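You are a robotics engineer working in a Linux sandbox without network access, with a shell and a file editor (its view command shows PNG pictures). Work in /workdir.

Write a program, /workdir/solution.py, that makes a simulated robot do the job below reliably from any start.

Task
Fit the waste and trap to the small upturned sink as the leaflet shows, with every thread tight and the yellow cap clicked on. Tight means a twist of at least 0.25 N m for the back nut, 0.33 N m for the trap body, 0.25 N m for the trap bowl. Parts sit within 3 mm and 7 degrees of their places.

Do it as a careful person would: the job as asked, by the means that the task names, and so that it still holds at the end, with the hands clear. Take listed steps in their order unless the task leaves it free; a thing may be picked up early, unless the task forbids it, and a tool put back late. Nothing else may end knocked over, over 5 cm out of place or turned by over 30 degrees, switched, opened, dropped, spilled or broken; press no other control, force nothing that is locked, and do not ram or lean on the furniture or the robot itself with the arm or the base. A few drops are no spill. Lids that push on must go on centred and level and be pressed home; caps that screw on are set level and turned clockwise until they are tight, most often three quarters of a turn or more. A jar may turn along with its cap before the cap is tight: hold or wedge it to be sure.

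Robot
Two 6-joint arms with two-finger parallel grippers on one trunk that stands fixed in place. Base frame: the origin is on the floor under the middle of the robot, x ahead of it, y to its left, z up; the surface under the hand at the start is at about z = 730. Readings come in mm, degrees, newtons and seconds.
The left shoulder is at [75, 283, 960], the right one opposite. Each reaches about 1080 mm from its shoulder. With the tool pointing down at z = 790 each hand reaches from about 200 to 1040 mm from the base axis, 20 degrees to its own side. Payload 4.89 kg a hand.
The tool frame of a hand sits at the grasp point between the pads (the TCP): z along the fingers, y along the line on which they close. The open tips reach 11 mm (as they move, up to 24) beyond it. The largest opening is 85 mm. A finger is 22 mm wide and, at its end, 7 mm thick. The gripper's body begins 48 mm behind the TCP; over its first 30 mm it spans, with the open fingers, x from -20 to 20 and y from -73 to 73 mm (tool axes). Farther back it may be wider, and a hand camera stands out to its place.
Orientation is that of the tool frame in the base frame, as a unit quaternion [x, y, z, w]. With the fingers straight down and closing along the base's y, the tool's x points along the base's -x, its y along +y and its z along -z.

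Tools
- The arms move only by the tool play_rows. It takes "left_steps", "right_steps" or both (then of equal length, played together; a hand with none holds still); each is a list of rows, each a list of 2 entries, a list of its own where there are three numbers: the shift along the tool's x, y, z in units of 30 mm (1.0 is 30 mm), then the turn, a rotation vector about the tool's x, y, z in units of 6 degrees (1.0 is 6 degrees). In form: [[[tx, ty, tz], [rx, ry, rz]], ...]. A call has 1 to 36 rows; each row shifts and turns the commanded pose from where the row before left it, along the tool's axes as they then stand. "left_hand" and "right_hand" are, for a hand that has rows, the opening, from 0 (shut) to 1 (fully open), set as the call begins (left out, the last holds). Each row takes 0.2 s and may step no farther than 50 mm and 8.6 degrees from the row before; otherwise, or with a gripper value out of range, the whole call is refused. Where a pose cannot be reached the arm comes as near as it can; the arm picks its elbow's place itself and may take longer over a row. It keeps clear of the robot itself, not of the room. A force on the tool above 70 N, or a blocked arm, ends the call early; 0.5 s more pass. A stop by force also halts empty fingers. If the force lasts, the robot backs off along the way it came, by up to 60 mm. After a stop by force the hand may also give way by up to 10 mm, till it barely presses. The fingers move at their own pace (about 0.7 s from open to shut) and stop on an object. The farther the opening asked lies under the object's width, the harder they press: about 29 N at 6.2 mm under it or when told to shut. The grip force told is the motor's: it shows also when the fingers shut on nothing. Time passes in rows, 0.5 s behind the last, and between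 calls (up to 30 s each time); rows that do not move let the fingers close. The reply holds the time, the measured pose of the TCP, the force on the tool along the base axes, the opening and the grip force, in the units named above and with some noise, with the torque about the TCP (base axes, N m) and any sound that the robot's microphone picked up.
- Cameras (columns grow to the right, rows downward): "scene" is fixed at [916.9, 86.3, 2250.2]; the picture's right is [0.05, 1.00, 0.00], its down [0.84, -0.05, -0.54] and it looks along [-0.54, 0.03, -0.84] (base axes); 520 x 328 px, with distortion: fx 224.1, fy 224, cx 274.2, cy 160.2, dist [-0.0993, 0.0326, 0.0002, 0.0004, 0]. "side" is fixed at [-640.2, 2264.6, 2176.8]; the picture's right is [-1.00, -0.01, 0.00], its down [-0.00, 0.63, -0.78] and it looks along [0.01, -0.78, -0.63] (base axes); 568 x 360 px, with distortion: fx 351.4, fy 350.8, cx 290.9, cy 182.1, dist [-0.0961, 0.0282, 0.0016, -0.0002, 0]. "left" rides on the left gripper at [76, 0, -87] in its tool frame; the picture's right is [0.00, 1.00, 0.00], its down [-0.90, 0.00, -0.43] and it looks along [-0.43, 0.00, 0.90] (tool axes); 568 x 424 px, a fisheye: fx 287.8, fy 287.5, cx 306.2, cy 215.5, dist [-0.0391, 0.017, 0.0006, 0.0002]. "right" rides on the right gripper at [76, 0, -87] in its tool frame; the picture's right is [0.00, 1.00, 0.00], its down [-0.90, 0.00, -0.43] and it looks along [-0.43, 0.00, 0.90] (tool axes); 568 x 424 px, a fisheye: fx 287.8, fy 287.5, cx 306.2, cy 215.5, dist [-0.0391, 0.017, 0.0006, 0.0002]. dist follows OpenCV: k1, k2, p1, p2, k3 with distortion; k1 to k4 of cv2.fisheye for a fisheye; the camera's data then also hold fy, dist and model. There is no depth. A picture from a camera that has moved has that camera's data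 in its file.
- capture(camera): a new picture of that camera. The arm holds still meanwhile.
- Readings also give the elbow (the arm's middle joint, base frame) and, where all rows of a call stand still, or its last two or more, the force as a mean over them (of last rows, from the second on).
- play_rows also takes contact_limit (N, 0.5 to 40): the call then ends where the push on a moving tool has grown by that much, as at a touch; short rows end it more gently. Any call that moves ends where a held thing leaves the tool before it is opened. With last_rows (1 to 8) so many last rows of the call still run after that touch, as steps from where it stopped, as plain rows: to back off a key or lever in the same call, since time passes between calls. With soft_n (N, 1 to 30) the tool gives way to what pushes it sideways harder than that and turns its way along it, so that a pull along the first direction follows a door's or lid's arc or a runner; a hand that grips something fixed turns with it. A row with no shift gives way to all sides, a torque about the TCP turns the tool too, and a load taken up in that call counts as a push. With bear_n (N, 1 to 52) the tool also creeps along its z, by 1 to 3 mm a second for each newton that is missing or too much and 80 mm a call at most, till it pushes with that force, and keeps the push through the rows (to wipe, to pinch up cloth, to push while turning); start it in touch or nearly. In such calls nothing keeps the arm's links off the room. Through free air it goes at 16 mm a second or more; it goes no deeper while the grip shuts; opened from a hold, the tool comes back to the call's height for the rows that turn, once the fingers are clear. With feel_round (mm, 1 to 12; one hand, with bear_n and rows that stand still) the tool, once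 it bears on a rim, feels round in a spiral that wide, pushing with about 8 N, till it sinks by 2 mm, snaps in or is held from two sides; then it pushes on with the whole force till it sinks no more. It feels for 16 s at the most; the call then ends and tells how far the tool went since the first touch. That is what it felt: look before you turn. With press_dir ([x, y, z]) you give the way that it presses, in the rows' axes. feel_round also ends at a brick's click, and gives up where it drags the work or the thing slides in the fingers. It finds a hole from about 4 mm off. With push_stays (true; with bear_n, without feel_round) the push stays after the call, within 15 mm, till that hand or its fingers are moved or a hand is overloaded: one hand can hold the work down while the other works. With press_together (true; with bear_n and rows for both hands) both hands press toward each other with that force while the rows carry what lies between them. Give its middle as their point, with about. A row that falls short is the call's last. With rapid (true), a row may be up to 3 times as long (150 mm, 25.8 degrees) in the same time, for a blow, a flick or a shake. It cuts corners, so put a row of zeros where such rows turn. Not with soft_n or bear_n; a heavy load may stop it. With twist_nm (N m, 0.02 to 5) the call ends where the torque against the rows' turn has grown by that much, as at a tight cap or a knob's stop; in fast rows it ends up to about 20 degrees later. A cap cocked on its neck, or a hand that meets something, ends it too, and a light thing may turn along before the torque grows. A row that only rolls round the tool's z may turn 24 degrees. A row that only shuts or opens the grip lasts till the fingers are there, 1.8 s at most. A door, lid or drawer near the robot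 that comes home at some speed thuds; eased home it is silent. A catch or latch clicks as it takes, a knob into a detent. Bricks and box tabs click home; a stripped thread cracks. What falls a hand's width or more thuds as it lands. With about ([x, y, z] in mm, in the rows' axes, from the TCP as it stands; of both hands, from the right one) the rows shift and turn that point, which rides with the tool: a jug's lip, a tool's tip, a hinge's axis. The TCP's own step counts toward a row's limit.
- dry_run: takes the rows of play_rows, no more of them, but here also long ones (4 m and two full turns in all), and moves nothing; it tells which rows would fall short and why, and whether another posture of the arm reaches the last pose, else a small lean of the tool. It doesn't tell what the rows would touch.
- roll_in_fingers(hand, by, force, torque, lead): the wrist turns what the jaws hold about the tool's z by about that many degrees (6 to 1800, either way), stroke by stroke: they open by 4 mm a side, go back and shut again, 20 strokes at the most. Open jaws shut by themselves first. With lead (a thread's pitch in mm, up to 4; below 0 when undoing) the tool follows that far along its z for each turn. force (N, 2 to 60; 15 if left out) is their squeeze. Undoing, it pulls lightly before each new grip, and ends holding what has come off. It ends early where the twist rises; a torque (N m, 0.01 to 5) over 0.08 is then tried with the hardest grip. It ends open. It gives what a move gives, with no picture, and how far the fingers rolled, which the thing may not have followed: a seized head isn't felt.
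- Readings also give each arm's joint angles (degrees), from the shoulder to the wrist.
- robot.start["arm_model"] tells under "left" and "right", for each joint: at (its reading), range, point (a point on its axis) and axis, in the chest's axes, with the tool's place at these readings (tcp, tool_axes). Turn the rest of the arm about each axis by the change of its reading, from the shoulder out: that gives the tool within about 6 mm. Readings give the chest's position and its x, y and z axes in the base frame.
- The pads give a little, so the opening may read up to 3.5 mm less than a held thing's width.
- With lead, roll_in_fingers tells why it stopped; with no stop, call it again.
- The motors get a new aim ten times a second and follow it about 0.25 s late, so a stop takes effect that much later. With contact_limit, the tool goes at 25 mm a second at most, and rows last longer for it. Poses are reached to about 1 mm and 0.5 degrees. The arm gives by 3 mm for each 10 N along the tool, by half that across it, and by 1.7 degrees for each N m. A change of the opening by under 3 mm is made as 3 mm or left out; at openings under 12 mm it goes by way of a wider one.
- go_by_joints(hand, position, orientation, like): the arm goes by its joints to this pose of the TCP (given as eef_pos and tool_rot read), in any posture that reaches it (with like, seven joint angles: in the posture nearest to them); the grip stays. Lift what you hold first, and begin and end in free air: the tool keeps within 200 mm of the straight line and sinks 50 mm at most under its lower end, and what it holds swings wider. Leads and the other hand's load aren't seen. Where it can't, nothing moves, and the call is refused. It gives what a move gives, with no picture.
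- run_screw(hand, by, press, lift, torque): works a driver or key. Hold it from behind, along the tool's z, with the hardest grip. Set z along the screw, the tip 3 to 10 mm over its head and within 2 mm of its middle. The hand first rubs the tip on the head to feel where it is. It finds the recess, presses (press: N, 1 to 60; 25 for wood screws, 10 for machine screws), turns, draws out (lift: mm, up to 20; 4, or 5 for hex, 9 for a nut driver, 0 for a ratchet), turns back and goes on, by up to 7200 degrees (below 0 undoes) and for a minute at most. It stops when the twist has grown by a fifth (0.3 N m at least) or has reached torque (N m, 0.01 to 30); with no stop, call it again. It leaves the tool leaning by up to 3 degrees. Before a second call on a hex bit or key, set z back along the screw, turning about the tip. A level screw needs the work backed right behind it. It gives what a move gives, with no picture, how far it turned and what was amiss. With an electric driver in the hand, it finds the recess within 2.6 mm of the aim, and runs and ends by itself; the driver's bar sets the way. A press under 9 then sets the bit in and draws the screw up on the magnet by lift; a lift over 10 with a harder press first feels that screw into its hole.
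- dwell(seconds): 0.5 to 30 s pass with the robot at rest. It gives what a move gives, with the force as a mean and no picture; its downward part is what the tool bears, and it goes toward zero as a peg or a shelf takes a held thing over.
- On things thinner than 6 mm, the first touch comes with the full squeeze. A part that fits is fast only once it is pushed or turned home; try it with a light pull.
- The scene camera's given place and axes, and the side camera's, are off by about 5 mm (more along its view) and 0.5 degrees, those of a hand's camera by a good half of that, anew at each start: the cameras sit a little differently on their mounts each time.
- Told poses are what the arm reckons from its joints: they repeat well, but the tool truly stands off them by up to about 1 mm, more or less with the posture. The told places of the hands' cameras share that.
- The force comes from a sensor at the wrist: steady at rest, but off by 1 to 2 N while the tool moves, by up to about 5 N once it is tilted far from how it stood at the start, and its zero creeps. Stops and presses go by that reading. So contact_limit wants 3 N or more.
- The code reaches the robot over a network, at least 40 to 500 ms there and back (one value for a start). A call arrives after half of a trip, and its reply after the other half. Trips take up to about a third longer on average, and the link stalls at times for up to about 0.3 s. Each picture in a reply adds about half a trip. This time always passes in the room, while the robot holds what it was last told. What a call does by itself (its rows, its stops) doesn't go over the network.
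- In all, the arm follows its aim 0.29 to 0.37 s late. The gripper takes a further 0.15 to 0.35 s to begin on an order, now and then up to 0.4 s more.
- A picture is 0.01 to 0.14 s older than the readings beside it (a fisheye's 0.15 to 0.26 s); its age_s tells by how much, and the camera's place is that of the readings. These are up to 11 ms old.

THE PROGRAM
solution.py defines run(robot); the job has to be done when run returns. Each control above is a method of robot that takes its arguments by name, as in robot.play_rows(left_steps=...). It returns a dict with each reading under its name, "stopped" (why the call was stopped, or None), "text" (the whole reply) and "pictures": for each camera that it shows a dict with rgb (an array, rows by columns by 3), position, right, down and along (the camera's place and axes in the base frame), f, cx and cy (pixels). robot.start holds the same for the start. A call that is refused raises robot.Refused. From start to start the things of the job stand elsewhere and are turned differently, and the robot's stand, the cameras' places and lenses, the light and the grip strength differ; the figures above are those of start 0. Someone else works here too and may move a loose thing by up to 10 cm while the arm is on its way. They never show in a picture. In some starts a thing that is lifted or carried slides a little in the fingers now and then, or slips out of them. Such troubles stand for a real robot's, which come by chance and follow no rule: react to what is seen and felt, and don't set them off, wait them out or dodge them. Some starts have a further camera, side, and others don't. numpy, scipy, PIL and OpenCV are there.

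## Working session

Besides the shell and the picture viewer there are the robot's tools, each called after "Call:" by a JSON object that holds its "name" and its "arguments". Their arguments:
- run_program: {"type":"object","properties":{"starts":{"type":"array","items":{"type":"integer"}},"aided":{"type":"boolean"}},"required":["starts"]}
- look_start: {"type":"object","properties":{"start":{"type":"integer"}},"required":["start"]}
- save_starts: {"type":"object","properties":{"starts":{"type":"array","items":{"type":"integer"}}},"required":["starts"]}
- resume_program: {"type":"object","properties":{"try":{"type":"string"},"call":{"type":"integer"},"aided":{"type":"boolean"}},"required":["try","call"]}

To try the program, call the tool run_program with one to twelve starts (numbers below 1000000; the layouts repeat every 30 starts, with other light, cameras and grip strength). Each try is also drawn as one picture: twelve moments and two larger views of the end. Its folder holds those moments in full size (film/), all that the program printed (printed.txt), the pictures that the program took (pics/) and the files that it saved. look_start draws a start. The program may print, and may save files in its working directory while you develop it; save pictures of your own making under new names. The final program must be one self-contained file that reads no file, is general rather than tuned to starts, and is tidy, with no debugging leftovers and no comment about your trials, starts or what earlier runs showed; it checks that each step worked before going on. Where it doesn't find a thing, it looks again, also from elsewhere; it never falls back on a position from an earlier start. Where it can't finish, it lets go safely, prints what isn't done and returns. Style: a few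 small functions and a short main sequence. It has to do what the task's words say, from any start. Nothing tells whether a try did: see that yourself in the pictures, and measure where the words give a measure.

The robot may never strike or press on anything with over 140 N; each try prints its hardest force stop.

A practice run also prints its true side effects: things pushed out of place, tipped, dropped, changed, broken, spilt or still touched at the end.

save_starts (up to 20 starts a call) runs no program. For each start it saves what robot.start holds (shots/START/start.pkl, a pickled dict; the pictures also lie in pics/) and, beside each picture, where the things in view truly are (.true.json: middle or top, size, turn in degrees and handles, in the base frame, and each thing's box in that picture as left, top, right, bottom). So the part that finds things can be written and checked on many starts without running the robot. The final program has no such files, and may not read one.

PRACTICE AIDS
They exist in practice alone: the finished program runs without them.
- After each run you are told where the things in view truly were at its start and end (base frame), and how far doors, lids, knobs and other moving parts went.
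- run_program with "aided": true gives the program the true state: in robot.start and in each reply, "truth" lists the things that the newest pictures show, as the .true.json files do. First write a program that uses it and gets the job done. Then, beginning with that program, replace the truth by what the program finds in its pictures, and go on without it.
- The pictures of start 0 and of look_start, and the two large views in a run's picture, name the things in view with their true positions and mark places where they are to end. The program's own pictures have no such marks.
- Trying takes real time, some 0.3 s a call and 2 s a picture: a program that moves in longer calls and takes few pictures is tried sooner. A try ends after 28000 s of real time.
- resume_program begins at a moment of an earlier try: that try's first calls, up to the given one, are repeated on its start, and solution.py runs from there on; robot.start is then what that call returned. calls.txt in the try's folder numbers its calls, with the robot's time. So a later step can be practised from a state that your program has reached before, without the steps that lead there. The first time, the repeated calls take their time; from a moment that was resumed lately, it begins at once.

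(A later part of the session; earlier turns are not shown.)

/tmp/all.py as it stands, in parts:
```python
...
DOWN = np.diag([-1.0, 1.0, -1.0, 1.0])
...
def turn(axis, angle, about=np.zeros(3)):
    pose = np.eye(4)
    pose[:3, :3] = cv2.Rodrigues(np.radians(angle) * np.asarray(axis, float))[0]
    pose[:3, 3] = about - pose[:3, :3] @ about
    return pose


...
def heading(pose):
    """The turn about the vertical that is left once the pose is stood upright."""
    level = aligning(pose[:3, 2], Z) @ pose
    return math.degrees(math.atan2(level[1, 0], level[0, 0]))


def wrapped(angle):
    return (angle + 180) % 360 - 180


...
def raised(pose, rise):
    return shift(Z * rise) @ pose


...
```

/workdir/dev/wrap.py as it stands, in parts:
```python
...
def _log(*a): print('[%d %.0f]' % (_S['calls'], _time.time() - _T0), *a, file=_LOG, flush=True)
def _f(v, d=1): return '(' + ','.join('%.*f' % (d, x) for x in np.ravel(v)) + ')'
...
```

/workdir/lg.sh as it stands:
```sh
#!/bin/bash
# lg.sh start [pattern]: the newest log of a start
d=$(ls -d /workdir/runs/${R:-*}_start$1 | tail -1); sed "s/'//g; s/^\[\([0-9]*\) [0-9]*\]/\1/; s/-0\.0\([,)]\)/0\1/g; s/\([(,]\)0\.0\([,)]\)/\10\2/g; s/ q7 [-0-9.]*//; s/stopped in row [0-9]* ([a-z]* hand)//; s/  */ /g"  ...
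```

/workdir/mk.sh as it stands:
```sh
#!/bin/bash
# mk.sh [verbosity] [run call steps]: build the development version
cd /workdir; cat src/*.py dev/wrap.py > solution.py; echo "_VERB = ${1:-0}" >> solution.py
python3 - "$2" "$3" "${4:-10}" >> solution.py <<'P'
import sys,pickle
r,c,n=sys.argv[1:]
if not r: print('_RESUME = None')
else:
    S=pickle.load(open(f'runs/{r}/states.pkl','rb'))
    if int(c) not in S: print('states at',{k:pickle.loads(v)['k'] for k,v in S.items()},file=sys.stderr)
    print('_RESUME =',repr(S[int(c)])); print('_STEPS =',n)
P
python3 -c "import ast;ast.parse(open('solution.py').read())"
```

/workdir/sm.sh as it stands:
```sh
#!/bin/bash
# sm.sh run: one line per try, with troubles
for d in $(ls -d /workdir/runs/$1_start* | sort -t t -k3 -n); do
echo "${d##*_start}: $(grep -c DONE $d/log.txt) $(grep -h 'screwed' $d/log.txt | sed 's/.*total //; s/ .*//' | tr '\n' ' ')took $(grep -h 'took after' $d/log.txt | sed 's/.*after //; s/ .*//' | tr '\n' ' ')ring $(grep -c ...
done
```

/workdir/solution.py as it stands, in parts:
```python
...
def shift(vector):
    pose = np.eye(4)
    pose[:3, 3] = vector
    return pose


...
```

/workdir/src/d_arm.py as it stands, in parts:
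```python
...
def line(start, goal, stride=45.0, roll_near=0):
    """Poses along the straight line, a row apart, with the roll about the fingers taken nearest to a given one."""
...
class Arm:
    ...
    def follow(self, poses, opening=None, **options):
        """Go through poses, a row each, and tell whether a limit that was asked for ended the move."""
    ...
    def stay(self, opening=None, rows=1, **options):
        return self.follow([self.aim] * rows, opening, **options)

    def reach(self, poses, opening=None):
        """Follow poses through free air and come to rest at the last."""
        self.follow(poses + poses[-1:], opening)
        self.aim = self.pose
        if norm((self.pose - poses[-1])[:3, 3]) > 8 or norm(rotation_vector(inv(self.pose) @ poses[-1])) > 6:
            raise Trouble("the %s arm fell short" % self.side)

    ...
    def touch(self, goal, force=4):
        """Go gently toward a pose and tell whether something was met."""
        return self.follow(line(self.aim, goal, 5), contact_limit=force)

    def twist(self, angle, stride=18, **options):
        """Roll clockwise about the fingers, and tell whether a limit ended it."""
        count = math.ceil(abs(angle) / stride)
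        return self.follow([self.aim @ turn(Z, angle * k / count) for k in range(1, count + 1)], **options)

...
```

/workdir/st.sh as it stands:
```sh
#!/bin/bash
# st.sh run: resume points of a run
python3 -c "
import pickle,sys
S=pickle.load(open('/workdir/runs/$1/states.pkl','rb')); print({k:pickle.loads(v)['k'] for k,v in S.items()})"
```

Call:
{"name": "run_program", "arguments": {"starts": [77,79,83,88,60,67,68,75,84,86,87,69], "aided": true}}

```text
start 77: the program ran to its end; ended at 1242 s after 616 calls; force stops 0; side effects: none; picture: runs/063_start77/film.png
truly, at the start (base frame, mm): rubber washer middle [420.0, 70.0, 751.0], turned -90.0 degrees; overflow collar middle [531.0, 70.0, 751.0], turned 0.0 degrees; rubber washer middle [420.0, 155.0, 751.0], turned -90.0 degrees; tail seal middle [635.0, 57.0, 745.0], turned 171.0 degrees; dip tube middle [664.0, -377.0, 775.0], turned -18.0 degrees; trap seal middle [620.0, -300.0, 751.0], turned -90.0 degrees; back nut middle [593.0, 155.0, 747.0], turned 116.0 degrees; trap body middle [386.0, -311.0, 766.0], turned 12.0 degrees; trap bowl middle [525.0, -300.0, 764.0], turned -90.0 degrees; blanking cap middle [587.0, -459.0, 739.0], turned -84.0 degrees; small upturned sink middle [520.0, -115.0, 811.0], turned -90.0 degrees
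truly, at the end (base frame, mm): rubber washer middle [518.0, -110.0, 847.0], turned 5.0 degrees; overflow collar middle [517.0, -125.0, 834.0], turned -93.0 degrees; rubber washer middle [517.0, -110.0, 820.0], turned -69.0 degrees; tail seal middle [518.0, -110.0, 880.0], turned 165.0 degrees; dip tube middle [518.0, -110.0, 925.0], turned -23.0 degrees; trap seal middle [518.0, -110.0, 924.0], turned 26.0 degrees; back nut middle [517.0, -110.0, 857.0], turned -136.0 degrees; trap body middle [518.0, -107.0, 903.0], turned -93.0 degrees; trap bowl middle [517.0, -110.0, 951.0], turned 82.0 degrees; blanking cap middle [521.0, -53.0, 930.0], turned -119.0 degrees

start 79: the program ran to its end; ended at 1630 s after 667 calls; force stops 0; side effects: none; picture: runs/063_start79/film.png
truly, at the start (base frame, mm): rubber washer middle [320.0, 220.0, 751.0], turned -90.0 degrees; overflow collar middle [431.0, 220.0, 751.0], turned 0.0 degrees; rubber washer middle [320.0, 305.0, 751.0], turned -90.0 degrees; tail seal middle [556.0, 247.0, 745.0], turned -147.0 degrees; dip tube middle [473.0, -233.0, 775.0], turned 89.0 degrees; trap seal middle [520.0, -150.0, 751.0], turned -90.0 degrees; back nut middle [348.0, 394.0, 737.0], turned 143.0 degrees; trap body middle [269.0, -206.0, 766.0], turned -88.0 degrees; trap bowl middle [584.0, -241.0, 761.0], turned -167.0 degrees; blanking cap middle [538.0, -305.0, 739.0], turned 150.0 degrees; waste leaflet middle [753.0, 46.0, 863.0], turned -89.0 degrees; small upturned sink middle [420.0, 35.0, 811.0], turned -90.0 degrees
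truly, at the end (base frame, mm): rubber washer middle [420.0, 35.0, 820.0], turned -62.0 degrees; overflow collar middle [419.0, 18.0, 834.0], turned -91.0 degrees; rubber washer middle [419.0, 34.0, 847.0], turned -64.0 degrees; tail seal middle [419.0, 34.0, 880.0], turned -149.0 degrees; dip tube middle [419.0, 34.0, 925.0], turned 88.0 degrees; trap seal middle [420.0, 34.0, 924.0], turned -20.0 degrees; back nut middle [419.0, 34.0, 857.0], turned -30.0 degrees; trap body middle [419.0, 38.0, 903.0], turned -86.0 degrees; trap bowl middle [419.0, 34.0, 951.0], turned 21.0 degrees; blanking cap middle [416.0, 92.0, 930.0], turned -176.0 degrees

start 83: the program ran to its end; ended at 1346 s after 623 calls; force stops 0; side effects: none; picture: runs/063_start83/film.png
truly, at the start (base frame, mm): rubber washer middle [370.0, 120.0, 751.0], turned -90.0 degrees; overflow collar middle [489.0, 128.0, 751.0], turned 134.0 degrees; rubber washer middle [370.0, 205.0, 751.0], turned -90.0 degrees; tail seal middle [600.0, 160.0, 745.0], turned -63.0 degrees; dip tube middle [534.0, -403.0, 765.0], turned 39.0 degrees; trap seal middle [570.0, -250.0, 751.0], turned -90.0 degrees; back nut middle [538.0, 265.0, 744.0], turned -162.0 degrees; trap body middle [337.0, -248.0, 766.0], turned -20.0 degrees; trap bowl middle [374.0, -367.0, 764.0], turned 11.0 degrees; blanking cap middle [602.0, -372.0, 749.0], turned -124.0 degrees; waste leaflet middle [763.0, -79.0, 863.0], turned -93.0 degrees; small upturned sink middle [470.0, -65.0, 811.0], turned -90.0 degrees; wooden parts board middle [470.0, -65.0, 742.0], turned -90.0 degrees
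truly, at the end (base frame, mm): rubber washer middle [472.0, -65.0, 847.0], turned -154.0 degrees; overflow collar middle [472.0, -80.0, 834.0], turned -91.0 degrees; rubber washer middle [471.0, -66.0, 820.0], turned -62.0 degrees; tail seal middle [472.0, -66.0, 880.0], turned -67.0 degrees; dip tube middle [472.0, -66.0, 925.0], turned 38.0 degrees; trap seal middle [471.0, -65.0, 924.0], turned 43.0 degrees; back nut middle [472.0, -65.0, 857.0], turned -143.0 degrees; trap body middle [472.0, -62.0, 903.0], turned -90.0 degrees; trap bowl middle [472.0, -65.0, 951.0], turned -176.0 degrees; blanking cap middle [472.0, -7.0, 930.0], turned -169.0 degrees

start 88: the program ran to its end; ended at 1330 s after 676 calls; force stops 0; side effects: none; picture: runs/063_start88/film.png
truly, at the start (base frame, mm): rubber washer middle [370.0, 220.0, 751.0], turned -90.0 degrees; overflow collar middle [492.0, 235.0, 751.0], turned 17.0 degrees; rubber washer middle [370.0, 305.0, 751.0], turned -90.0 degrees; tail seal middle [614.0, 206.0, 745.0], turned 27.0 degrees; dip tube middle [444.0, -337.0, 744.0], turned 176.0 degrees; trap seal middle [570.0, -150.0, 751.0], turned -90.0 degrees; back nut middle [515.0, 392.0, 737.0], turned 33.0 degrees; trap body middle [337.0, -276.0, 766.0], turned 120.0 degrees; trap bowl middle [440.0, -152.0, 764.0], turned 162.0 degrees; blanking cap middle [436.0, -245.0, 749.0], turned 31.0 degrees; small upturned sink middle [470.0, 35.0, 811.0], turned -90.0 degrees; wooden parts board middle [470.0, 35.0, 742.0], turned -90.0 degrees; palm brush middle [680.0, 775.0, 774.0], turned 90.0 degrees; waste leaflet middle [803.0, 59.0, 863.0], turned -100.0 degrees
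truly, at the end (base frame, mm): rubber washer middle [467.0, 37.0, 820.0], turned -76.0 degrees; overflow collar middle [467.0, 21.0, 834.0], turned -90.0 degrees; rubber washer middle [466.0, 36.0, 847.0], turned -17.0 degrees; tail seal middle [467.0, 37.0, 880.0], turned 28.0 degrees; dip tube middle [466.0, 37.0, 925.0], turned 157.0 degrees; trap seal middle [467.0, 37.0, 924.0], turned 105.0 degrees; back nut middle [467.0, 37.0, 857.0], turned -122.0 degrees; trap body middle [468.0, 40.0, 903.0], turned -107.0 degrees; trap bowl middle [467.0, 37.0, 951.0], turned -10.0 degrees; blanking cap middle [484.0, 92.0, 930.0], turned 74.0 degrees
The trap body is tight, but not quite in its place.

start 60: the program ran to its end; ended at 1756 s after 773 calls; force stops 0; side effects: none; picture: runs/063_start60/film.png
truly, at the start (base frame, mm): rubber washer middle [470.0, 120.0, 751.0], turned -90.0 degrees; overflow collar middle [598.0, 134.0, 751.0], turned 71.0 degrees; rubber washer middle [470.0, 205.0, 751.0], turned -90.0 degrees; tail seal middle [692.0, 121.0, 745.0], turned -24.0 degrees; dip tube middle [421.0, -277.0, 775.0], turned -121.0 degrees; trap seal middle [670.0, -250.0, 751.0], turned -90.0 degrees; back nut middle [655.0, 278.0, 742.0], turned 21.0 degrees; trap body middle [450.0, -366.0, 766.0], turned -36.0 degrees; trap bowl middle [589.0, -268.0, 764.0], turned 178.0 degrees; blanking cap middle [627.0, -357.0, 749.0], turned 175.0 degrees; small upturned sink middle [570.0, -65.0, 811.0], turned -90.0 degrees; wooden parts board middle [570.0, -65.0, 742.0], turned -90.0 degrees; waste leaflet middle [889.0, -89.0, 863.0], turned -93.0 degrees
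truly, at the end (base frame, mm): rubber washer middle [568.0, -65.0, 820.0], turned -107.0 degrees; overflow collar middle [568.0, -81.0, 834.0], turned -90.0 degrees; rubber washer middle [568.0, -66.0, 847.0], turned -156.0 degrees; tail seal middle [568.0, -66.0, 880.0], turned -30.0 degrees; dip tube middle [568.0, -65.0, 925.0], turned -122.0 degrees; trap seal middle [567.0, -66.0, 924.0], turned 59.0 degrees; back nut middle [568.0, -65.0, 857.0], turned 127.0 degrees; trap body middle [568.0, -62.0, 903.0], turned -93.0 degrees; trap bowl middle [568.0, -65.0, 951.0], turned -7.0 degrees; blanking cap middle [571.0, -7.0, 930.0], turned 115.0 degrees

start 67: the program ran to its end; ended at 1931 s after 846 calls; force stops 0; side effects: none; picture: runs/063_start67/film.png
truly, at the start (base frame, mm): rubber washer middle [370.0, 220.0, 751.0], turned -90.0 degrees; overflow collar middle [484.0, 220.0, 751.0], turned -159.0 degrees; rubber washer middle [370.0, 305.0, 751.0], turned -90.0 degrees; tail seal middle [616.0, 256.0, 745.0], turned -115.0 degrees; dip tube middle [656.0, -245.0, 744.0], turned -97.0 degrees; trap seal middle [570.0, -150.0, 751.0], turned -90.0 degrees; back nut middle [515.0, 341.0, 747.0], turned -13.0 degrees; trap body middle [347.0, -183.0, 767.0], turned 61.0 degrees; trap bowl middle [475.0, -150.0, 764.0], turned -90.0 degrees; blanking cap middle [448.0, -323.0, 739.0], turned 90.0 degrees; small upturned sink middle [470.0, 35.0, 811.0], turned -90.0 degrees; waste leaflet middle [778.0, 6.0, 863.0], turned -89.0 degrees
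truly, at the end (base frame, mm): rubber washer middle [466.0, 36.0, 820.0], turned -74.0 degrees; overflow collar middle [465.0, 21.0, 834.0], turned -95.0 degrees; rubber washer middle [466.0, 36.0, 847.0], turned -69.0 degrees; tail seal middle [466.0, 37.0, 880.0], turned -125.0 degrees; dip tube middle [466.0, 37.0, 925.0], turned -135.0 degrees; trap seal middle [466.0, 37.0, 924.0], turned -70.0 degrees; back nut middle [466.0, 37.0, 857.0], turned 101.0 degrees; trap body middle [467.0, 40.0, 903.0], turned -111.0 degrees; trap bowl middle [466.0, 37.0, 951.0], turned 99.0 degrees; blanking cap middle [486.0, 91.0, 930.0], turned 99.0 degrees
The trap body is tight, but not quite in its place.

start 68: the program ran to its end; ended at 1317 s after 643 calls; force stops 0; side effects: none; picture: runs/063_start68/film.png
truly, at the start (base frame, mm): rubber washer middle [520.0, 220.0, 751.0], turned -90.0 degrees; overflow collar middle [625.0, 265.0, 751.0], turned 164.0 degrees; rubber washer middle [520.0, 305.0, 751.0], turned -90.0 degrees; tail seal middle [739.0, 224.0, 745.0], turned -113.0 degrees; dip tube middle [710.0, -275.0, 775.0], turned -23.0 degrees; trap seal middle [720.0, -150.0, 751.0], turned -90.0 degrees; back nut middle [639.0, 358.0, 746.0], turned -176.0 degrees; trap body middle [455.0, -257.0, 763.0], turned 69.0 degrees; trap bowl middle [650.0, -284.0, 764.0], turned 2.0 degrees; blanking cap middle [655.0, -205.0, 749.0], turned -103.0 degrees; small upturned sink middle [620.0, 35.0, 811.0], turned -90.0 degrees; wooden parts board middle [620.0, 35.0, 742.0], turned -90.0 degrees
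truly, at the end (base frame, mm): rubber washer middle [620.0, 36.0, 847.0], turned -111.0 degrees; overflow collar middle [619.0, 20.0, 834.0], turned -93.0 degrees; rubber washer middle [620.0, 36.0, 820.0], turned -107.0 degrees; tail seal middle [620.0, 36.0, 880.0], turned -120.0 degrees; dip tube middle [619.0, 36.0, 925.0], turned -24.0 degrees; trap seal middle [620.0, 36.0, 924.0], turned -15.0 degrees; back nut middle [620.0, 36.0, 857.0], turned 31.0 degrees; trap body middle [620.0, 39.0, 903.0], turned -96.0 degrees; trap bowl middle [620.0, 36.0, 951.0], turned -168.0 degrees; blanking cap middle [626.0, 94.0, 930.0], turned -49.0 degrees

start 75: the program ran to its end; ended at 1591 s after 740 calls; force stops 0; side effects: none; picture: runs/063_start75/film.png
truly, at the start (base frame, mm): rubber washer middle [470.0, 220.0, 751.0], turned -90.0 degrees; overflow collar middle [581.0, 220.0, 751.0], turned 0.0 degrees; rubber washer middle [470.0, 305.0, 751.0], turned -90.0 degrees; tail seal middle [676.0, 223.0, 745.0], turned 93.0 degrees; dip tube middle [473.0, -347.0, 744.0], turned -2.0 degrees; trap seal middle [670.0, -150.0, 751.0], turned -90.0 degrees; back nut middle [571.0, 400.0, 737.0], turned 32.0 degrees; trap body middle [470.0, -190.0, 773.0], turned -90.0 degrees; trap bowl middle [594.0, -312.0, 759.0], turned -176.0 degrees; blanking cap middle [762.0, -196.0, 739.0], turned -91.0 degrees; small upturned sink middle [570.0, 35.0, 811.0], turned -90.0 degrees; wooden parts board middle [570.0, 35.0, 742.0], turned -90.0 degrees
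truly, at the end (base frame, mm): rubber washer middle [571.0, 41.0, 847.0], turned 25.0 degrees; overflow collar middle [570.0, 24.0, 834.0], turned -93.0 degrees; rubber washer middle [571.0, 40.0, 820.0], turned -30.0 degrees; tail seal middle [571.0, 40.0, 880.0], turned 92.0 degrees; dip tube middle [571.0, 40.0, 925.0], turned 76.0 degrees; trap seal middle [571.0, 41.0, 924.0], turned -114.0 degrees; back nut middle [571.0, 41.0, 857.0], turned 110.0 degrees; trap body middle [572.0, 44.0, 903.0], turned -106.0 degrees; trap bowl middle [571.0, 41.0, 951.0], turned -82.0 degrees; blanking cap middle [587.0, 96.0, 930.0], turned -45.0 degrees
The trap body is tight, but not quite in its place.

start 84: the program ran to its end; ended at 1593 s after 681 calls; force stops 0; side effects: none; picture: runs/063_start84/film.png
truly, at the start (base frame, mm): rubber washer middle [520.0, 70.0, 751.0], turned -90.0 degrees; overflow collar middle [683.0, 83.0, 751.0], turned -18.0 degrees; rubber washer middle [520.0, 155.0, 751.0], turned -90.0 degrees; tail seal middle [768.0, 84.0, 745.0], turned -17.0 degrees; dip tube middle [551.0, -315.0, 775.0], turned -159.0 degrees; trap seal middle [720.0, -300.0, 751.0], turned -90.0 degrees; back nut middle [671.0, 235.0, 737.0], turned -20.0 degrees; trap body middle [592.0, -469.0, 760.0], turned 8.0 degrees; trap bowl middle [640.0, -358.0, 764.0], turned -160.0 degrees; blanking cap middle [510.0, -456.0, 741.0], turned 174.0 degrees; small upturned sink middle [620.0, -115.0, 811.0], turned -90.0 degrees; wooden parts board middle [620.0, -115.0, 742.0], turned -90.0 degrees
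truly, at the end (base frame, mm): rubber washer middle [622.0, -117.0, 820.0], turned -51.0 degrees; overflow collar middle [620.0, -133.0, 834.0], turned -96.0 degrees; rubber washer middle [621.0, -118.0, 847.0], turned -25.0 degrees; tail seal middle [622.0, -117.0, 880.0], turned -23.0 degrees; dip tube middle [622.0, -117.0, 925.0], turned -157.0 degrees; trap seal middle [621.0, -118.0, 924.0], turned -77.0 degrees; back nut middle [621.0, -118.0, 857.0], turned 154.0 degrees; trap body middle [623.0, -114.0, 903.0], turned -112.0 degrees; trap bowl middle [621.0, -118.0, 951.0], turned 16.0 degrees; blanking cap middle [643.0, -64.0, 930.0], turned -22.0 degrees
The trap body is tight, but not quite in its place.

start 86: the program ran to its end; ended at 1686 s after 678 calls; force stops 0; side effects: none; picture: runs/063_start86/film.png
truly, at the start (base frame, mm): rubber washer middle [470.0, 220.0, 751.0], turned -90.0 degrees; overflow collar middle [581.0, 220.0, 751.0], turned 0.0 degrees; rubber washer middle [470.0, 305.0, 751.0], turned -90.0 degrees; tail seal middle [675.0, 265.0, 745.0], turned -90.0 degrees; dip tube middle [753.0, 14.0, 753.0], turned 96.0 degrees; trap seal middle [670.0, -150.0, 751.0], turned -90.0 degrees; back nut middle [659.0, 349.0, 747.0], turned 154.0 degrees; trap body middle [487.0, -215.0, 767.0], turned -139.0 degrees; trap bowl middle [686.0, -314.0, 759.0], turned -33.0 degrees; blanking cap middle [573.0, -148.0, 749.0], turned 164.0 degrees; small upturned sink middle [570.0, 35.0, 811.0], turned -90.0 degrees; wooden parts board middle [570.0, 35.0, 742.0], turned -90.0 degrees; waste leaflet middle [881.0, 48.0, 863.0], turned -94.0 degrees
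truly, at the end (base frame, mm): rubber washer middle [570.0, 35.0, 847.0], turned -123.0 degrees; overflow collar middle [570.0, 18.0, 834.0], turned -90.0 degrees; rubber washer middle [570.0, 34.0, 820.0], turned -31.0 degrees; tail seal middle [570.0, 34.0, 880.0], turned -87.0 degrees; dip tube middle [571.0, 34.0, 925.0], turned 105.0 degrees; trap seal middle [570.0, 34.0, 924.0], turned 69.0 degrees; back nut middle [570.0, 34.0, 857.0], turned -78.0 degrees; trap body middle [570.0, 38.0, 903.0], turned -92.0 degrees; trap bowl middle [570.0, 34.0, 951.0], turned 67.0 degrees; blanking cap middle [573.0, 92.0, 930.0], turned -137.0 degrees

start 87: the program ran to its end; ended at 1548 s after 700 calls; force stops 0; side effects: none; picture: runs/063_start87/film.png
truly, at the start (base frame, mm): rubber washer middle [420.0, 220.0, 751.0], turned -90.0 degrees; overflow collar middle [586.0, 239.0, 751.0], turned -90.0 degrees; rubber washer middle [420.0, 305.0, 751.0], turned -90.0 degrees; tail seal middle [647.0, 211.0, 745.0], turned 88.0 degrees; dip tube middle [646.0, -284.0, 775.0], turned -95.0 degrees; trap seal middle [620.0, -150.0, 751.0], turned -90.0 degrees; back nut middle [564.0, 364.0, 745.0], turned -102.0 degrees; trap body middle [431.0, -269.0, 767.0], turned -39.0 degrees; trap bowl middle [503.0, -148.0, 764.0], turned -55.0 degrees; blanking cap middle [525.0, -299.0, 741.0], turned -155.0 degrees; small upturned sink middle [520.0, 35.0, 811.0], turned -90.0 degrees; wooden parts board middle [520.0, 35.0, 742.0], turned -90.0 degrees; waste leaflet middle [811.0, 89.0, 863.0], turned -96.0 degrees
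truly, at the end (base frame, mm): rubber washer middle [516.0, 36.0, 820.0], turned -95.0 degrees; overflow collar middle [515.0, 21.0, 834.0], turned -96.0 degrees; rubber washer middle [516.0, 36.0, 847.0], turned -99.0 degrees; tail seal middle [517.0, 36.0, 880.0], turned 101.0 degrees; dip tube middle [516.0, 36.0, 925.0], turned -97.0 degrees; trap seal middle [516.0, 36.0, 924.0], turned 65.0 degrees; back nut middle [516.0, 36.0, 857.0], turned -73.0 degrees; trap body middle [517.0, 39.0, 903.0], turned -99.0 degrees; trap bowl middle [516.0, 36.0, 951.0], turned 134.0 degrees; blanking cap middle [525.0, 93.0, 930.0], turned -102.0 degrees

start 69: the program ran to its end; ended at 1534 s after 694 calls; force stops 0; side effects: none; picture: runs/063_start69/film.png
truly, at the start (base frame, mm): rubber washer middle [370.0, 120.0, 751.0], turned -90.0 degrees; overflow collar middle [522.0, 153.0, 751.0], turned 114.0 degrees; rubber washer middle [370.0, 205.0, 751.0], turned -90.0 degrees; tail seal middle [625.0, 136.0, 743.0], turned 104.0 degrees; dip tube middle [658.0, -113.0, 744.0], turned -90.0 degrees; trap seal middle [570.0, -250.0, 751.0], turned -90.0 degrees; back nut middle [508.0, 245.0, 747.0], turned -91.0 degrees; trap body middle [399.0, -264.0, 767.0], turned -38.0 degrees; trap bowl middle [597.0, -408.0, 759.0], turned 137.0 degrees; blanking cap middle [522.0, -409.0, 739.0], turned -78.0 degrees; small upturned sink middle [470.0, -65.0, 811.0], turned -90.0 degrees; wooden parts board middle [470.0, -65.0, 742.0], turned -90.0 degrees; waste leaflet middle [794.0, -24.0, 863.0], turned -88.0 degrees
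truly, at the end (base frame, mm): rubber washer middle [478.0, -59.0, 820.0], turned -95.0 degrees; overflow collar middle [478.0, -75.0, 834.0], turned -94.0 degrees; rubber washer middle [478.0, -59.0, 847.0], turned -52.0 degrees; tail seal middle [478.0, -59.0, 880.0], turned 83.0 degrees; dip tube middle [479.0, -59.0, 925.0], turned -91.0 degrees; trap seal middle [478.0, -59.0, 924.0], turned 17.0 degrees; back nut middle [478.0, -59.0, 857.0], turned 17.0 degrees; trap body middle [479.0, -56.0, 903.0], turned -96.0 degrees; trap bowl middle [478.0, -59.0, 951.0], turned -143.0 degrees; blanking cap middle [484.0, -1.0, 930.0], turned -114.0 degrees
```

```bash
cd /workdir; ./sm.sh 063 2; for s in 88 67 75 84 87 79 83; do echo "-- $s"; ./lg.sh $s | awk '/DONE tail seal/{f=1} f' | awk '/DONE trap body/{exit} 1' | grep -E 'letting go|took|screwed|examine trap body|sinkyaw' | tail -8 | cut -c1-175 | grep -vE 'letting go.*w (4[0-9]|5[0-4])\.' ; done
```

```text
60: 11 1090 1097 1093 took 6 6 6 ring 5 211 locate upper washer was not found w 85.1|252 locate upper washer was not found w 85.1|
67: 11 1098 1109 1086 took 6 6 6 ring 20 421 take_hold fingers did not get to dip tube w 35.5|
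68: 11 1096 1094 1085 took 6 6 6 ring 7 
69: 11 1090 1098 1090 took 6 6 6 ring 4 
75: 11 1096 1112 1106 took 6 6 6 ring 10 688 take_hold yellow cap is no longer there w 34.6|
77: 11 1088 1098 1094 took 6 6 6 ring 6 
79: 11 1090 1094 1100 took 6 6 6 ring 6 
83: 11 1097 1093 1100 took 6 6 6 ring 4 
84: 11 1104 1108 1086 took 6 6 6 ring 6 
86: 11 1092 1097 1096 took 6 6 6 ring 6 
87: 11 1103 1096 1086 took 6 6 6 ring 5 276 pick_up stopped in row 4 (left hand): held thing left to|
88: 11 1090 1110 1096 took 6 6 6 ring 6 
-- 88
363 work moved (-0.7,1.6) err (0.9,1.5) sinkyaw -90 collar -92.4 true -89
363 work moved (-0.2,-0.2) err (0.7,1.3) sinkyaw -90 collar -92.5 true -89
363 examine trap body v87 0.53 (-0.2,1.0,28.4) t1 y-122 err(0.1,0.6,0.1) tt0 ty-122 mis(0,7.4,1.1,-29.7)
427 screwed True total 1110 [0.03, 0.07, 0.09, 0.21, 0.41, 0.51, 0.59] Tz 0.59 (0.6,-1.0,19.9) t0 y-106 err(1.2,-0.1,-1.4) tt0 ty-106
433 work moved (-0.6,-1.7) err (0.1,0.6) sinkyaw -90 collar -92.4 true -90
433 work moved (0.5,0.6) err (0.6,1.2) sinkyaw -90 collar -92.3 true -90
433 examine trap body v90 0.53 (-0.3,-0.2,21.0) t0 y-106 err(0.3,0.8,-0.3) tt0 ty-106 mis(0,0.0,0,-13.3)
-- 67
340 work moved (-0.6,1.2) err (0.7,0.1) sinkyaw -90 collar -96.2 true -93
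340 work moved (-0.3,-0.1) err (0.4,0) sinkyaw -90 collar -96.0 true -93
340 examine trap body v87 0.58 (0.3,2.3,29.1) t1 y-126 err(0,-0.8,1.4) tt0 ty-126 mis(0,8.1,1.1,-29.6)
403 screwed True total 1109 [0.06, 0.01, 0.06, 0.14, 0.11, 0.38, 0.5] Tz 0.50 (-0.6,0.5,20.8) t0 y-109 err(1.4,-0.3,0.2) tt0 ty-109
409 work moved (-1.6,-1.5) err (0.8,0.5) sinkyaw -91 collar -97.2 true -94
409 work moved (-0.2,0.1) err (0.6,0.7) sinkyaw -91 collar -97.3 true -94
409 examine trap body v90 0.57 (-1.4,0.9,21.0) t0 y-109 err(0.5,0.2,0.4) tt0 ty-109 mis(0,0.0,0,-12.2)
-- 75
333 work moved (-1.4,-0.3) err (-0.6,1.4) sinkyaw -90 collar -88.5 true -91
333 work moved (-0.1,-0.1) err (-0.7,1.3) sinkyaw -90 collar -88.5 true -91
333 examine trap body v86 0.56 (1.5,1.0,28.9) t1 y-119 err(-0.4,0.6,0.7) tt0 ty-120 mis(0,7.9,1.0,-30.9)
398 screwed True total 1112 [0.07, 0.13, 0.23, 0.35, 0.38, 0.5, 0.6] Tz 0.60 (1.5,2.1,17.5) t0 y-106 err(0,-1.0,-3.6) tt0 ty-104
404 work moved (-2.1,3.0) err (-1.8,1.3) sinkyaw -92 collar -90.2 true -92
404 work moved (1.2,-0.6) err (-0.6,0.7) sinkyaw -92 collar -90.7 true -92
404 examine trap body v89 0.49 (0.7,3.4,21.0) t0 y-104 err(-0.9,0.3,-0.1) tt0 ty-104 mis(0,0.0,0,-13.6)
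-- 84
377 work moved (0.8,-0.3) err (1.2,0.9) sinkyaw -90 collar -96.2 true -93
377 work moved (0,-0.2) err (1.2,0.7) sinkyaw -90 collar -96.2 true -93
377 examine trap body v95 0.57 (1.9,1.1,29.1) t1 y-126 err(-0.2,-0.2,1.1) tt0 ty-126 mis(0,8.1,0.8,-30.3)
440 screwed True total 1108 [0.06, 0.07, 0.06, 0.12, 0.31, 0.4, 0.52] Tz 0.52 (1.4,-0.4,19.5) t1 y-109 err(-0.4,0.7,-1.5) tt0 ty-109
446 work moved (-0.4,-3.0) err (-0.2,0.6) sinkyaw -91 collar -96.9 true -94
446 work moved (0.7,0.9) err (0.5,1.5) sinkyaw -91 collar -97.1 true -94
446 examine trap body v98 0.54 (2.2,-1.0,21.0) t0 y-109 err(0.4,0.1,0.1) tt0 ty-109 mis(0,0.0,0,-12.0)
-- 87
388 work moved (-1.3,-0.6) err (1.5,1.1) sinkyaw -90 collar -96.5 true -94
388 work moved (-0.3,-0.2) err (1.2,0.9) sinkyaw -90 collar -96.7 true -94
388 examine trap body v92 0.54 (-0.4,0,28.5) t1 y-127 err(0.9,0,2.3) tt0 ty-127 mis(0,7.5,0.8,-30.6)
449 screwed True total 1096 [0.06, 0.04, 0.08, 0.14, 0.34, 0.41, 0.59] Tz 0.59 (-1.2,-1.2,20.1) t1 y-98 err(1.8,-0.7,-0.1) tt0 ty-98
455 work moved (-1.7,-1.2) err (0.5,-0.3) sinkyaw -92 collar -97.9 true -95
455 work moved (0.1,0.8) err (0.6,0.5) sinkyaw -92 collar -98.0 true -95
455 examine trap body v95 0.51 (-2.0,-0.4,21.0) t0 y-98 err(0.9,0.2,0.8) tt0 ty-98 mis(0,0.0,0,0.2)
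-- 79
361 work moved (0.5,0.4) err (0.4,0.2) sinkyaw -90 collar -87.1 true -91
361 work moved (0,0.1) err (0.4,0.2) sinkyaw -90 collar -87.2 true -91
361 examine trap body v92 0.53 (0.5,1.1,28.5) t1 y-117 err(-0.4,-0.3,1.1) tt0 ty-117 mis(0,7.5,0.8,-29.6)
422 screwed True total 1094 [0.08, 0.07, 0.17, 0.26, 0.28, 0.47, 0.55] Tz 0.55 (-0.1,1.1,17.6) t0 y-86 err(0.6,1.0,-3.7) tt0 ty-85
428 work moved (-0.8,-0.1) err (0.6,2.1) sinkyaw -90 collar -88.1 true -91
428 work moved (-0.6,-0.6) err (0,1.5) sinkyaw -90 collar -88.0 true -91
428 examine trap body v95 0.50 (-0.9,0.3,21.0) t0 y-85 err(-0.3,0.2,-0.4) tt0 ty-85 mis(0,0.0,0,3.4)
-- 83
356 work moved (0.5,-0.2) err (0.1,0.6) sinkyaw -90 collar -90.3 true -91
356 work moved (0.1,-0.3) err (0.2,0.4) sinkyaw -90 collar -89.9 true -91
356 examine trap body v92 0.56 (1.5,-0.9,28.6) t1 y-121 err(-0.4,-0.3,1.5) tt0 ty-121 mis(0,7.6,0.9,-30.9)
417 screwed True total 1093 [0.07, 0.08, 0.17, 0.21, 0.32, 0.29, 0.52] Tz 0.52 (0.6,-2.0,17.6) t0 y-90 err(-1.8,-0.1,-3.4) tt0 ty-88
423 work moved (-0.4,-0.7) err (-1.3,0.7) sinkyaw -90 collar -89.5 true -91
423 work moved (0.7,0.1) err (-0.6,0.8) sinkyaw -90 collar -91.4 true -91
423 examine trap body v95 0.54 (1.8,-1.5,21.0) t0 y-88 err(-0.6,0.5,0) tt0 ty-88 mis(0,0.0,0,3.2)
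```

```bash
cd /workdir; ls runs/063_start88; sed -n 345,358p runs/063_start88/calls.txt | cut -c1-200; for s in 88 67 75 84 87 79 83 60 68 69 77 86; do echo -n "$s: "; ./lg.sh $s | awk '/DONE tail seal/{f=1} f' | awk '/took/{print; exit} 1' | tail -7 | grep -E 'picked|in hand|mouth|bears|feel' | sed 's/^[0-9]* //; s/ t[0-9]* y-[0-9]*//; s/(-*[0-9.]*,-*[0-9.]*,-*[0-9.]*) err/err/' | tr '\n' '|' | cut -c1-250; echo; done
```

```text
calls.txt
film
film.png
log.txt
pics
printed.txt
solution.py
states.pkl
views.pkl
345 694.9 s play_rows
346 696.0 s play_rows
347 697.1 s play_rows
348 698.1 s play_rows
349 699.4 s play_rows
350 700.9 s play_rows
351 702.0 s play_rows
352 703.0 s play_rows
353 703.9 s play_rows
354 705.0 s play_rows
355 706.1 s play_rows
356 707.5 s play_rows
357 708.8 s play_rows
358 710.9 s play_rows
88: picked w 54.7 (-111.4,-260.9,-83.2) t0 y87 err(1.4,-0.3,0.6) tt0 ty87|in hand v84 w 54.7 slid (0.1,0,0) (0,0,0.2) err(1.1,-0.7,0.6) tt0 ty-77|bears (0.5,0.4,4.9) (0.08,0.05,-0.02)|bears (-2.3,-2.1,5.3) (-0.26,0.10,-0.05)|bears (-0.7,0,3.8) (-0.02,-0.

67: picked w 54.7 (-109.3,-220.5,-84.2) t0 y78 err(1.1,-0.4,0.2) tt0 ty78|in hand v84 w 54.7 slid (-0.5,0,0.3) (0.1,0,0.5) err(1.2,-2.0,-0.6) tt0 ty-81|mouth (0,0.0)|

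75: picked w 54.7 err(0,0.2,0.2) tt0 ty-90|in hand v83 w 54.7 slid (0.7,0,-0.7) (0,0,-0.2) err(-0.8,1.2,1.0) tt0 ty-74|bears (-0.2,-0.5,1.4) (-0.01,0.00,0.01)|mouth (0.3,0.7)|

84: picked w 54.7 err(0.8,1.2,0.2) tt0 ty-43|in hand v92 w 54.7 slid (0.3,0,-1.3) (0,-0.1,0.4) err(-0.1,0.6,1.1) tt0 ty-82|bears (-0.2,0.3,2.4) (0.06,0.02,0.00)|mouth (-0.3,0.8)|

87: picked w 54.9 err(1.1,0.7,0.9) tt0 ty-27|in hand v89 w 54.9 slid (-0.1,0,-0.6) (0,0,-0.9) err(1.6,0.5,1.9) tt1 ty-83|bears (-0.1,-0.1,3.6) (-0.04,-0.03,-0.00)|bears (1.1,-0.8,3.3) (0.05,-0.02,-0.01)|bears (-0.4,-1.0,4.0) (0.07,0.11,0.02)|mouth (-0.3,

79: picked w 54.8 err(0.1,0.4,-0.8) tt0 ty-103|in hand v89 w 54.8 slid (0.6,0,-0.8) (0,0,1.1) err(0.7,-0.3,0.3) tt0 ty-72|mouth (0,0.0)|

83: picked w 54.8 (-110.8,-183.7,-84.5) t0 y24 err(-0.6,0.5,0.5) tt0 ty24|in hand v89 w 54.8 slid (0.4,0,-0.4) (0,-0.1,0.7) err(-1.3,0.5,0.9) tt0 ty-76|mouth (0,0.0)|

60: picked w 54.7 err(0.7,1.1,0.9) tt0 ty-6|in hand v146 w 54.7 slid (-0.3,0,0.1) (0,0,-0.6) err(1.5,1.3,1.1) tt1 ty-78|bears (-0.2,0.1,3.6) (0.04,-0.02,0.02)|mouth (0.6,0.5)|

68: picked w 54.7 (-109.2,-281.0,-83.9) t0 y89 err(1.4,-0.8,0.4) tt0 ty89|in hand v85 w 54.7 slid (-0.4,0,-0.5) (0,-0.1,-0.8) err(1.6,0.9,1.3) tt0 ty-82|bears (0.2,2.2,5.3) (0.18,-0.12,0.02)|mouth (0.7,0.4)|

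69: picked w 54.8 err(-0.2,-0.2,-0.7) tt0 ty-12|in hand v100 w 54.8 slid (0.5,0,-1.0) (0,-1.0,0.8) err(-1.5,-1.1,-0.1) tt1 ty-77|mouth (0,0.0)|{bear_n: 8, feel_round: 4} 2 (2.5,-0.2,49.6) F (1.6,5.1,7.7) Tz -0.05 w 54.8 |

77: picked w 54.9 (-110.1,-202.1,-83.8) t1 y24 err(-0.5,0,0.6) tt0 ty25|in hand v81 w 54.9 slid (0.5,0,0) (0,0,0.5) err(-0.5,-0.5,1.1) tt0 ty-76|mouth (0,0.0)|

86: picked w 54.9 err(-0.1,1.3,0) tt0 ty-132|in hand v88 w 54.9 slid (0.7,0,-0.5) (0,0.1,0) err(0.4,0.5,0.5) tt0 ty-77|mouth (0,0.0)|
```

```bash
cd /workdir; for s in 88 67 75 84; do ./st.sh 063_start$s | tr ',' '\n' | grep ': 5' | tr '\n' ' '; echo; done; cat > dev/exp.py <<'E'
def start_thread(arm, part):
    start = arm.aim
    def st(tag): return ' |%s z%.1f F%s' % (tag, arm.pose[2, 3] - start[2, 3], _f(arm.force, 0))
    for trial in range(6):
        s = 'T%d' % trial + st('0')
        arm.stay(rows=3, bear_n=10); s += st('b')
        arm.twist(20, 5, bear_n=10); s += st('20') + ' Tz%.2f' % arm.torque[2]
        arm.stay(rows=2, bear_n=1); s += st('r')
        resting = arm.aim
        arm.follow([raised(resting, 3.5)] * 2); s += st('pull')
        arm.follow([resting])
        arm.twist(25, bear_n=8); s += st('45')
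        arm.stay(rows=2, bear_n=1)
        top = raised(arm.aim, 3); z = arm.aim[2, 3]
        arm.follow([top]); s += ' rise'
        for back in range(0, 60, 3):
            arm.follow([top @ turn(Z, -back)])
            if back == 0: s += ' %.1f' % (arm.pose[2, 3] - z)
            if arm.pose[2, 3] - z > 2.2: break
        _log(s, 'FREE at', 45 - back, '(%.0f)' % wrapped(heading(start @ DOWN) - heading(arm.pose @ DOWN)))
        arm.reach(line(arm.aim, raised(start, 5)))
        arm.touch(raised(start, -1), 6)
    raise KeyError
E
```

```text
 277: 5  298: 5  357: 5  427: 5 
 282: 5  303: 5  334: 5  403: 5 
 286: 5  327: 5  398: 5 
 290: 5  311: 5  331: 5  371: 5  440: 5 
```

```bash
cd /workdir; ./mk.sh 0 063_start67 303 1; cat dev/exp.py >> solution.py
```

```text
(no output)
```

Call:
{"name": "resume_program", "arguments": {"try": "runs/063_start67", "call": 303, "aided": true}}

```text
start 67: the program ran to its end; ended at 939 s after 218 calls; force stops 0; side effects: waste trap is still touched; picture: runs/064_start67/film.png
truly, at the start (base frame, mm): rubber washer middle [370.0, 220.0, 751.0], turned -90.0 degrees; overflow collar middle [484.0, 220.0, 751.0], turned -159.0 degrees; rubber washer middle [370.0, 305.0, 751.0], turned -90.0 degrees; tail seal middle [616.0, 256.0, 745.0], turned -115.0 degrees; dip tube middle [656.0, -245.0, 744.0], turned -97.0 degrees; trap seal middle [570.0, -150.0, 751.0], turned -90.0 degrees; back nut middle [515.0, 341.0, 747.0], turned -13.0 degrees; trap body middle [347.0, -183.0, 767.0], turned 61.0 degrees; trap bowl middle [475.0, -150.0, 764.0], turned -90.0 degrees; blanking cap middle [448.0, -323.0, 739.0], turned 90.0 degrees; small upturned sink middle [470.0, 35.0, 811.0],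 turned -90.0 degrees; waste leaflet middle [778.0, 6.0, 863.0], turned -89.0 degrees
truly, at the end (base frame, mm): rubber washer middle [470.0, 35.0, 820.0], turned -71.0 degrees; overflow collar middle [469.0, 20.0, 834.0], turned -92.0 degrees; rubber washer middle [470.0, 35.0, 847.0], turned -67.0 degrees; tail seal middle [470.0, 36.0, 880.0], turned -120.0 degrees; dip tube middle [657.0, -247.0, 744.0], turned -97.0 degrees; trap seal middle [570.0, -150.0, 751.0], turned -90.0 degrees; back nut middle [469.0, 36.0, 857.0], turned 104.0 degrees; trap body middle [469.0, 39.0, 910.0], turned -81.0 degrees; trap bowl middle [475.0, -150.0, 764.0], turned -90.0 degrees; blanking cap middle [448.0, -323.0, 739.0], turned 90.0 degrees; small upturned sink middle [469.0, 36.0, 811.0], turned -89.0 degrees; wooden parts board middle [470.0, 35.0, 742.0], turned -90.0 degrees; waste leaflet middle [778.0, 6.0, 863.0], turned -89.0 degrees
```

```bash
cd /workdir; ./lg.sh 67 'T[0-9]|TROUBLE|mouth' 260
```

```text
365 mouth (-0.6,-1.5)
386 T0 |0 z0.0 F(-0,1,-1) |b z-0.9 F(-2,-4,14) |20 z-0.9 F(-3,-3,10) Tz0.06 |r z-0.9 F(-0,-0,1) |pull z-0.9 F(-0,0,-11) |45 z-1.1 F(-3,-2,13) rise 0.0 FREE at 12 (12)
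413 T1 |0 z0.0 F(-0,0,-0) |b z-0.7 F(-5,-4,12) |20 z-0.8 F(-4,-4,7) Tz0.07 |r z-0.8 F(-1,-0,1) |pull z-0.8 F(-0,0,-8) |45 z-1.0 F(-2,-1,9) rise 0.1 FREE at -3 (-3)
440 T2 |0 z-0.7 F(-0,0,-0) |b z-0.7 F(-1,-1,9) |20 z-0.8 F(-1,-1,8) Tz0.06 |r z-0.8 F(1,0,1) |pull z-0.8 F(-0,0,-11) |45 z-1.0 F(-1,-1,9) rise 0.0 FREE at -3 (-3)
466 T3 |0 z-0.6 F(-0,-1,-0) |b z-0.6 F(-2,-2,10) |20 z-0.7 F(-1,-1,10) Tz0.06 |r z-0.7 F(0,1,1) |pull z-0.6 F(-0,0,-10) |45 z-0.9 F(-2,-1,11) rise 0.0 FREE at 0 (0)
493 T4 |0 z-0.9 F(-1,-0,1) |b z-0.9 F(-2,-1,9) |20 z-1.0 F(-1,-2,9) Tz0.05 |r z-1.0 F(0,-0,1) |pull z-0.8 F(-0,1,-10) |45 z-1.2 F(-0,-3,11) rise 0.1 FREE at -3 (-3)
519 T5 |0 z-0.5 F(-1,0,1) |b z-0.5 F(-1,-1,10) |20 z-0.6 F(-1,-1,10) Tz0.05 |r z-0.6 F(0,0,1) |pull z-0.6 F(-0,0,-10) |45 z-0.8 F(-2,-2,11) rise 0.1 FREE at 0 (0)
```

```bash
cd /workdir; cat > dev/exp.py <<'E'
def start_thread(arm, part):
    start0 = arm.aim
    def st(tag): return ' |%s z%.1f F%s' % (tag, arm.pose[2, 3] - start0[2, 3], _f(arm.force, 0))
    for trial, off in enumerate(((0, 0), (1.5, 0), (0, 1.5), (-1.5, 0), (0, -1.5), (2, 2), (-2, 2), (0, 0))):
        start = shift((*off, 0)) @ start0
        if trial:
            arm.reach(line(arm.aim, raised(start, 5)))
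            arm.touch(raised(start, -1), 6)
        s = 'T%d' % trial + st('0')
        arm.stay(rows=3, bear_n=10); s += st('b')
        arm.twist(20, 5, bear_n=10); s += st('20')
        arm.twist(-15, 5, bear_n=1); s += st('5')
        resting = arm.aim
        arm.follow([raised(resting, 3.5)] * 2); s += st('pull')
        if (arm.pose - resting)[2, 3] < 1.3:
            for back in range(2, 20, 2):
                arm.follow([raised(resting, 3.5) @ turn(Z, -back)])
                if (arm.pose - resting)[2, 3] > 2.2: break
            s += ' FREE at %.0f' % wrapped(heading(start @ DOWN) - heading(arm.pose @ DOWN))
        _log(s)
    raise KeyError
E
./mk.sh 0 063_start67 303 1; cat dev/exp.py >> solution.py
```

```text
(no output)
```

Call:
{"name": "resume_program", "arguments": {"try": "runs/063_start67", "call": 303, "aided": true}}

```text
start 67: the program ran to its end; ended at 807 s after 94 calls; force stops 0; side effects: waste trap is still touched; picture: runs/065_start67/film.png
truly, at the start (base frame, mm): rubber washer middle [370.0, 220.0, 751.0], turned -90.0 degrees; overflow collar middle [484.0, 220.0, 751.0], turned -159.0 degrees; rubber washer middle [370.0, 305.0, 751.0], turned -90.0 degrees; tail seal middle [616.0, 256.0, 745.0], turned -115.0 degrees; dip tube middle [656.0, -245.0, 744.0], turned -97.0 degrees; trap seal middle [570.0, -150.0, 751.0], turned -90.0 degrees; back nut middle [515.0, 341.0, 747.0], turned -13.0 degrees; trap body middle [347.0, -183.0, 767.0], turned 61.0 degrees; trap bowl middle [475.0, -150.0, 764.0], turned -90.0 degrees; blanking cap middle [448.0, -323.0, 739.0], turned 90.0 degrees; small upturned sink middle [470.0, 35.0, 811.0], turned -90.0 degrees; waste leaflet middle [778.0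, 6.0, 863.0], turned -89.0 degrees
truly, at the end (base frame, mm): rubber washer middle [472.0, 37.0, 824.0], turned -33.0 degrees; overflow collar middle [480.0, 24.0, 838.0], turned -54.0 degrees; rubber washer middle [472.0, 36.0, 851.0], turned -29.0 degrees; tail seal middle [471.0, 36.0, 884.0], turned -87.0 degrees; dip tube middle [657.0, -247.0, 744.0], turned -97.0 degrees; trap seal middle [570.0, -150.0, 751.0], turned -90.0 degrees; back nut middle [471.0, 37.0, 861.0], turned 142.0 degrees; trap body middle [470.0, 40.0, 913.0], turned -86.0 degrees; trap bowl middle [475.0, -150.0, 764.0], turned -90.0 degrees; blanking cap middle [448.0, -323.0, 739.0], turned 90.0 degrees; small upturned sink middle [471.0, 37.0, 815.0], turned -52.0 degrees; wooden parts board middle [470.0, 35.0, 742.0], turned -90.0 degrees; waste leaflet middle [778.0, 6.0, 863.0], turned -89.0 degrees
```

```bash
cd /workdir; ./lg.sh 67 'T[0-9]|TROUBLE|mouth' 260
```

```text
325 mouth (0,0.0)
330 T0 |0 z0.0 F(-0,0,-0) |b z-3.2 F(-0,-2,13) |20 z-3.3 F(-2,-2,10) |5 z-3.2 F(1,1,-2) |pull z0.9 F(0,1,-1)
337 T1 |0 z0.8 F(-2,0,3) |b z0.4 F(-4,-1,10) |20 z-3.1 F(-1,-0,10) |5 z-3.0 F(1,1,1) |pull z-3.0 F(-0,0,-10) FREE at 3
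352 T2 |0 z1.1 F(1,-2,4) |b z0.5 F(1,-3,8) |20 z-3.4 F(-2,-2,9) |5 z-3.2 F(-0,0,0) |pull z-3.2 F(-0,1,-12) FREE at -13
364 T3 |0 z-0.9 F(0,0,-12) |b z-3.4 F(-6,-5,22) |20 z-3.5 F(-4,-3,9) |5 z-3.4 F(-2,-1,-0) |pull z-3.4 F(-0,0,-6) FREE at -7
379 T4 |0 z1.4 F(-1,2,4) |b z-3.2 F(-2,4,0) |20 z-3.4 F(-4,2,10) |5 z-3.3 F(-2,3,0) |pull z-3.3 F(-1,0,-10) FREE at -13
385 T5 |0 z-1.0 F(-0,0,-12) |b z-3.3 F(-2,-1,4) |20 z-3.4 F(0,1,-2) |5 z-2.1 F(0,0,-12) |pull z1.3 F(-0,0,-13)
391 T6 |0 z-1.2 F(-0,0,-12) |b z-3.2 F(0,-0,3) |20 z-3.3 F(1,1,-2) |5 z-2.1 F(0,0,-11) |pull z0.8 F(0,-0,-12)
397 T7 |0 z-0.9 F(0,0,-12) |b z-3.3 F(2,2,1) |20 z-3.4 F(1,0,-2) |5 z-2.3 F(0,0,-12) |pull z0.7 F(-0,0,-12)
```

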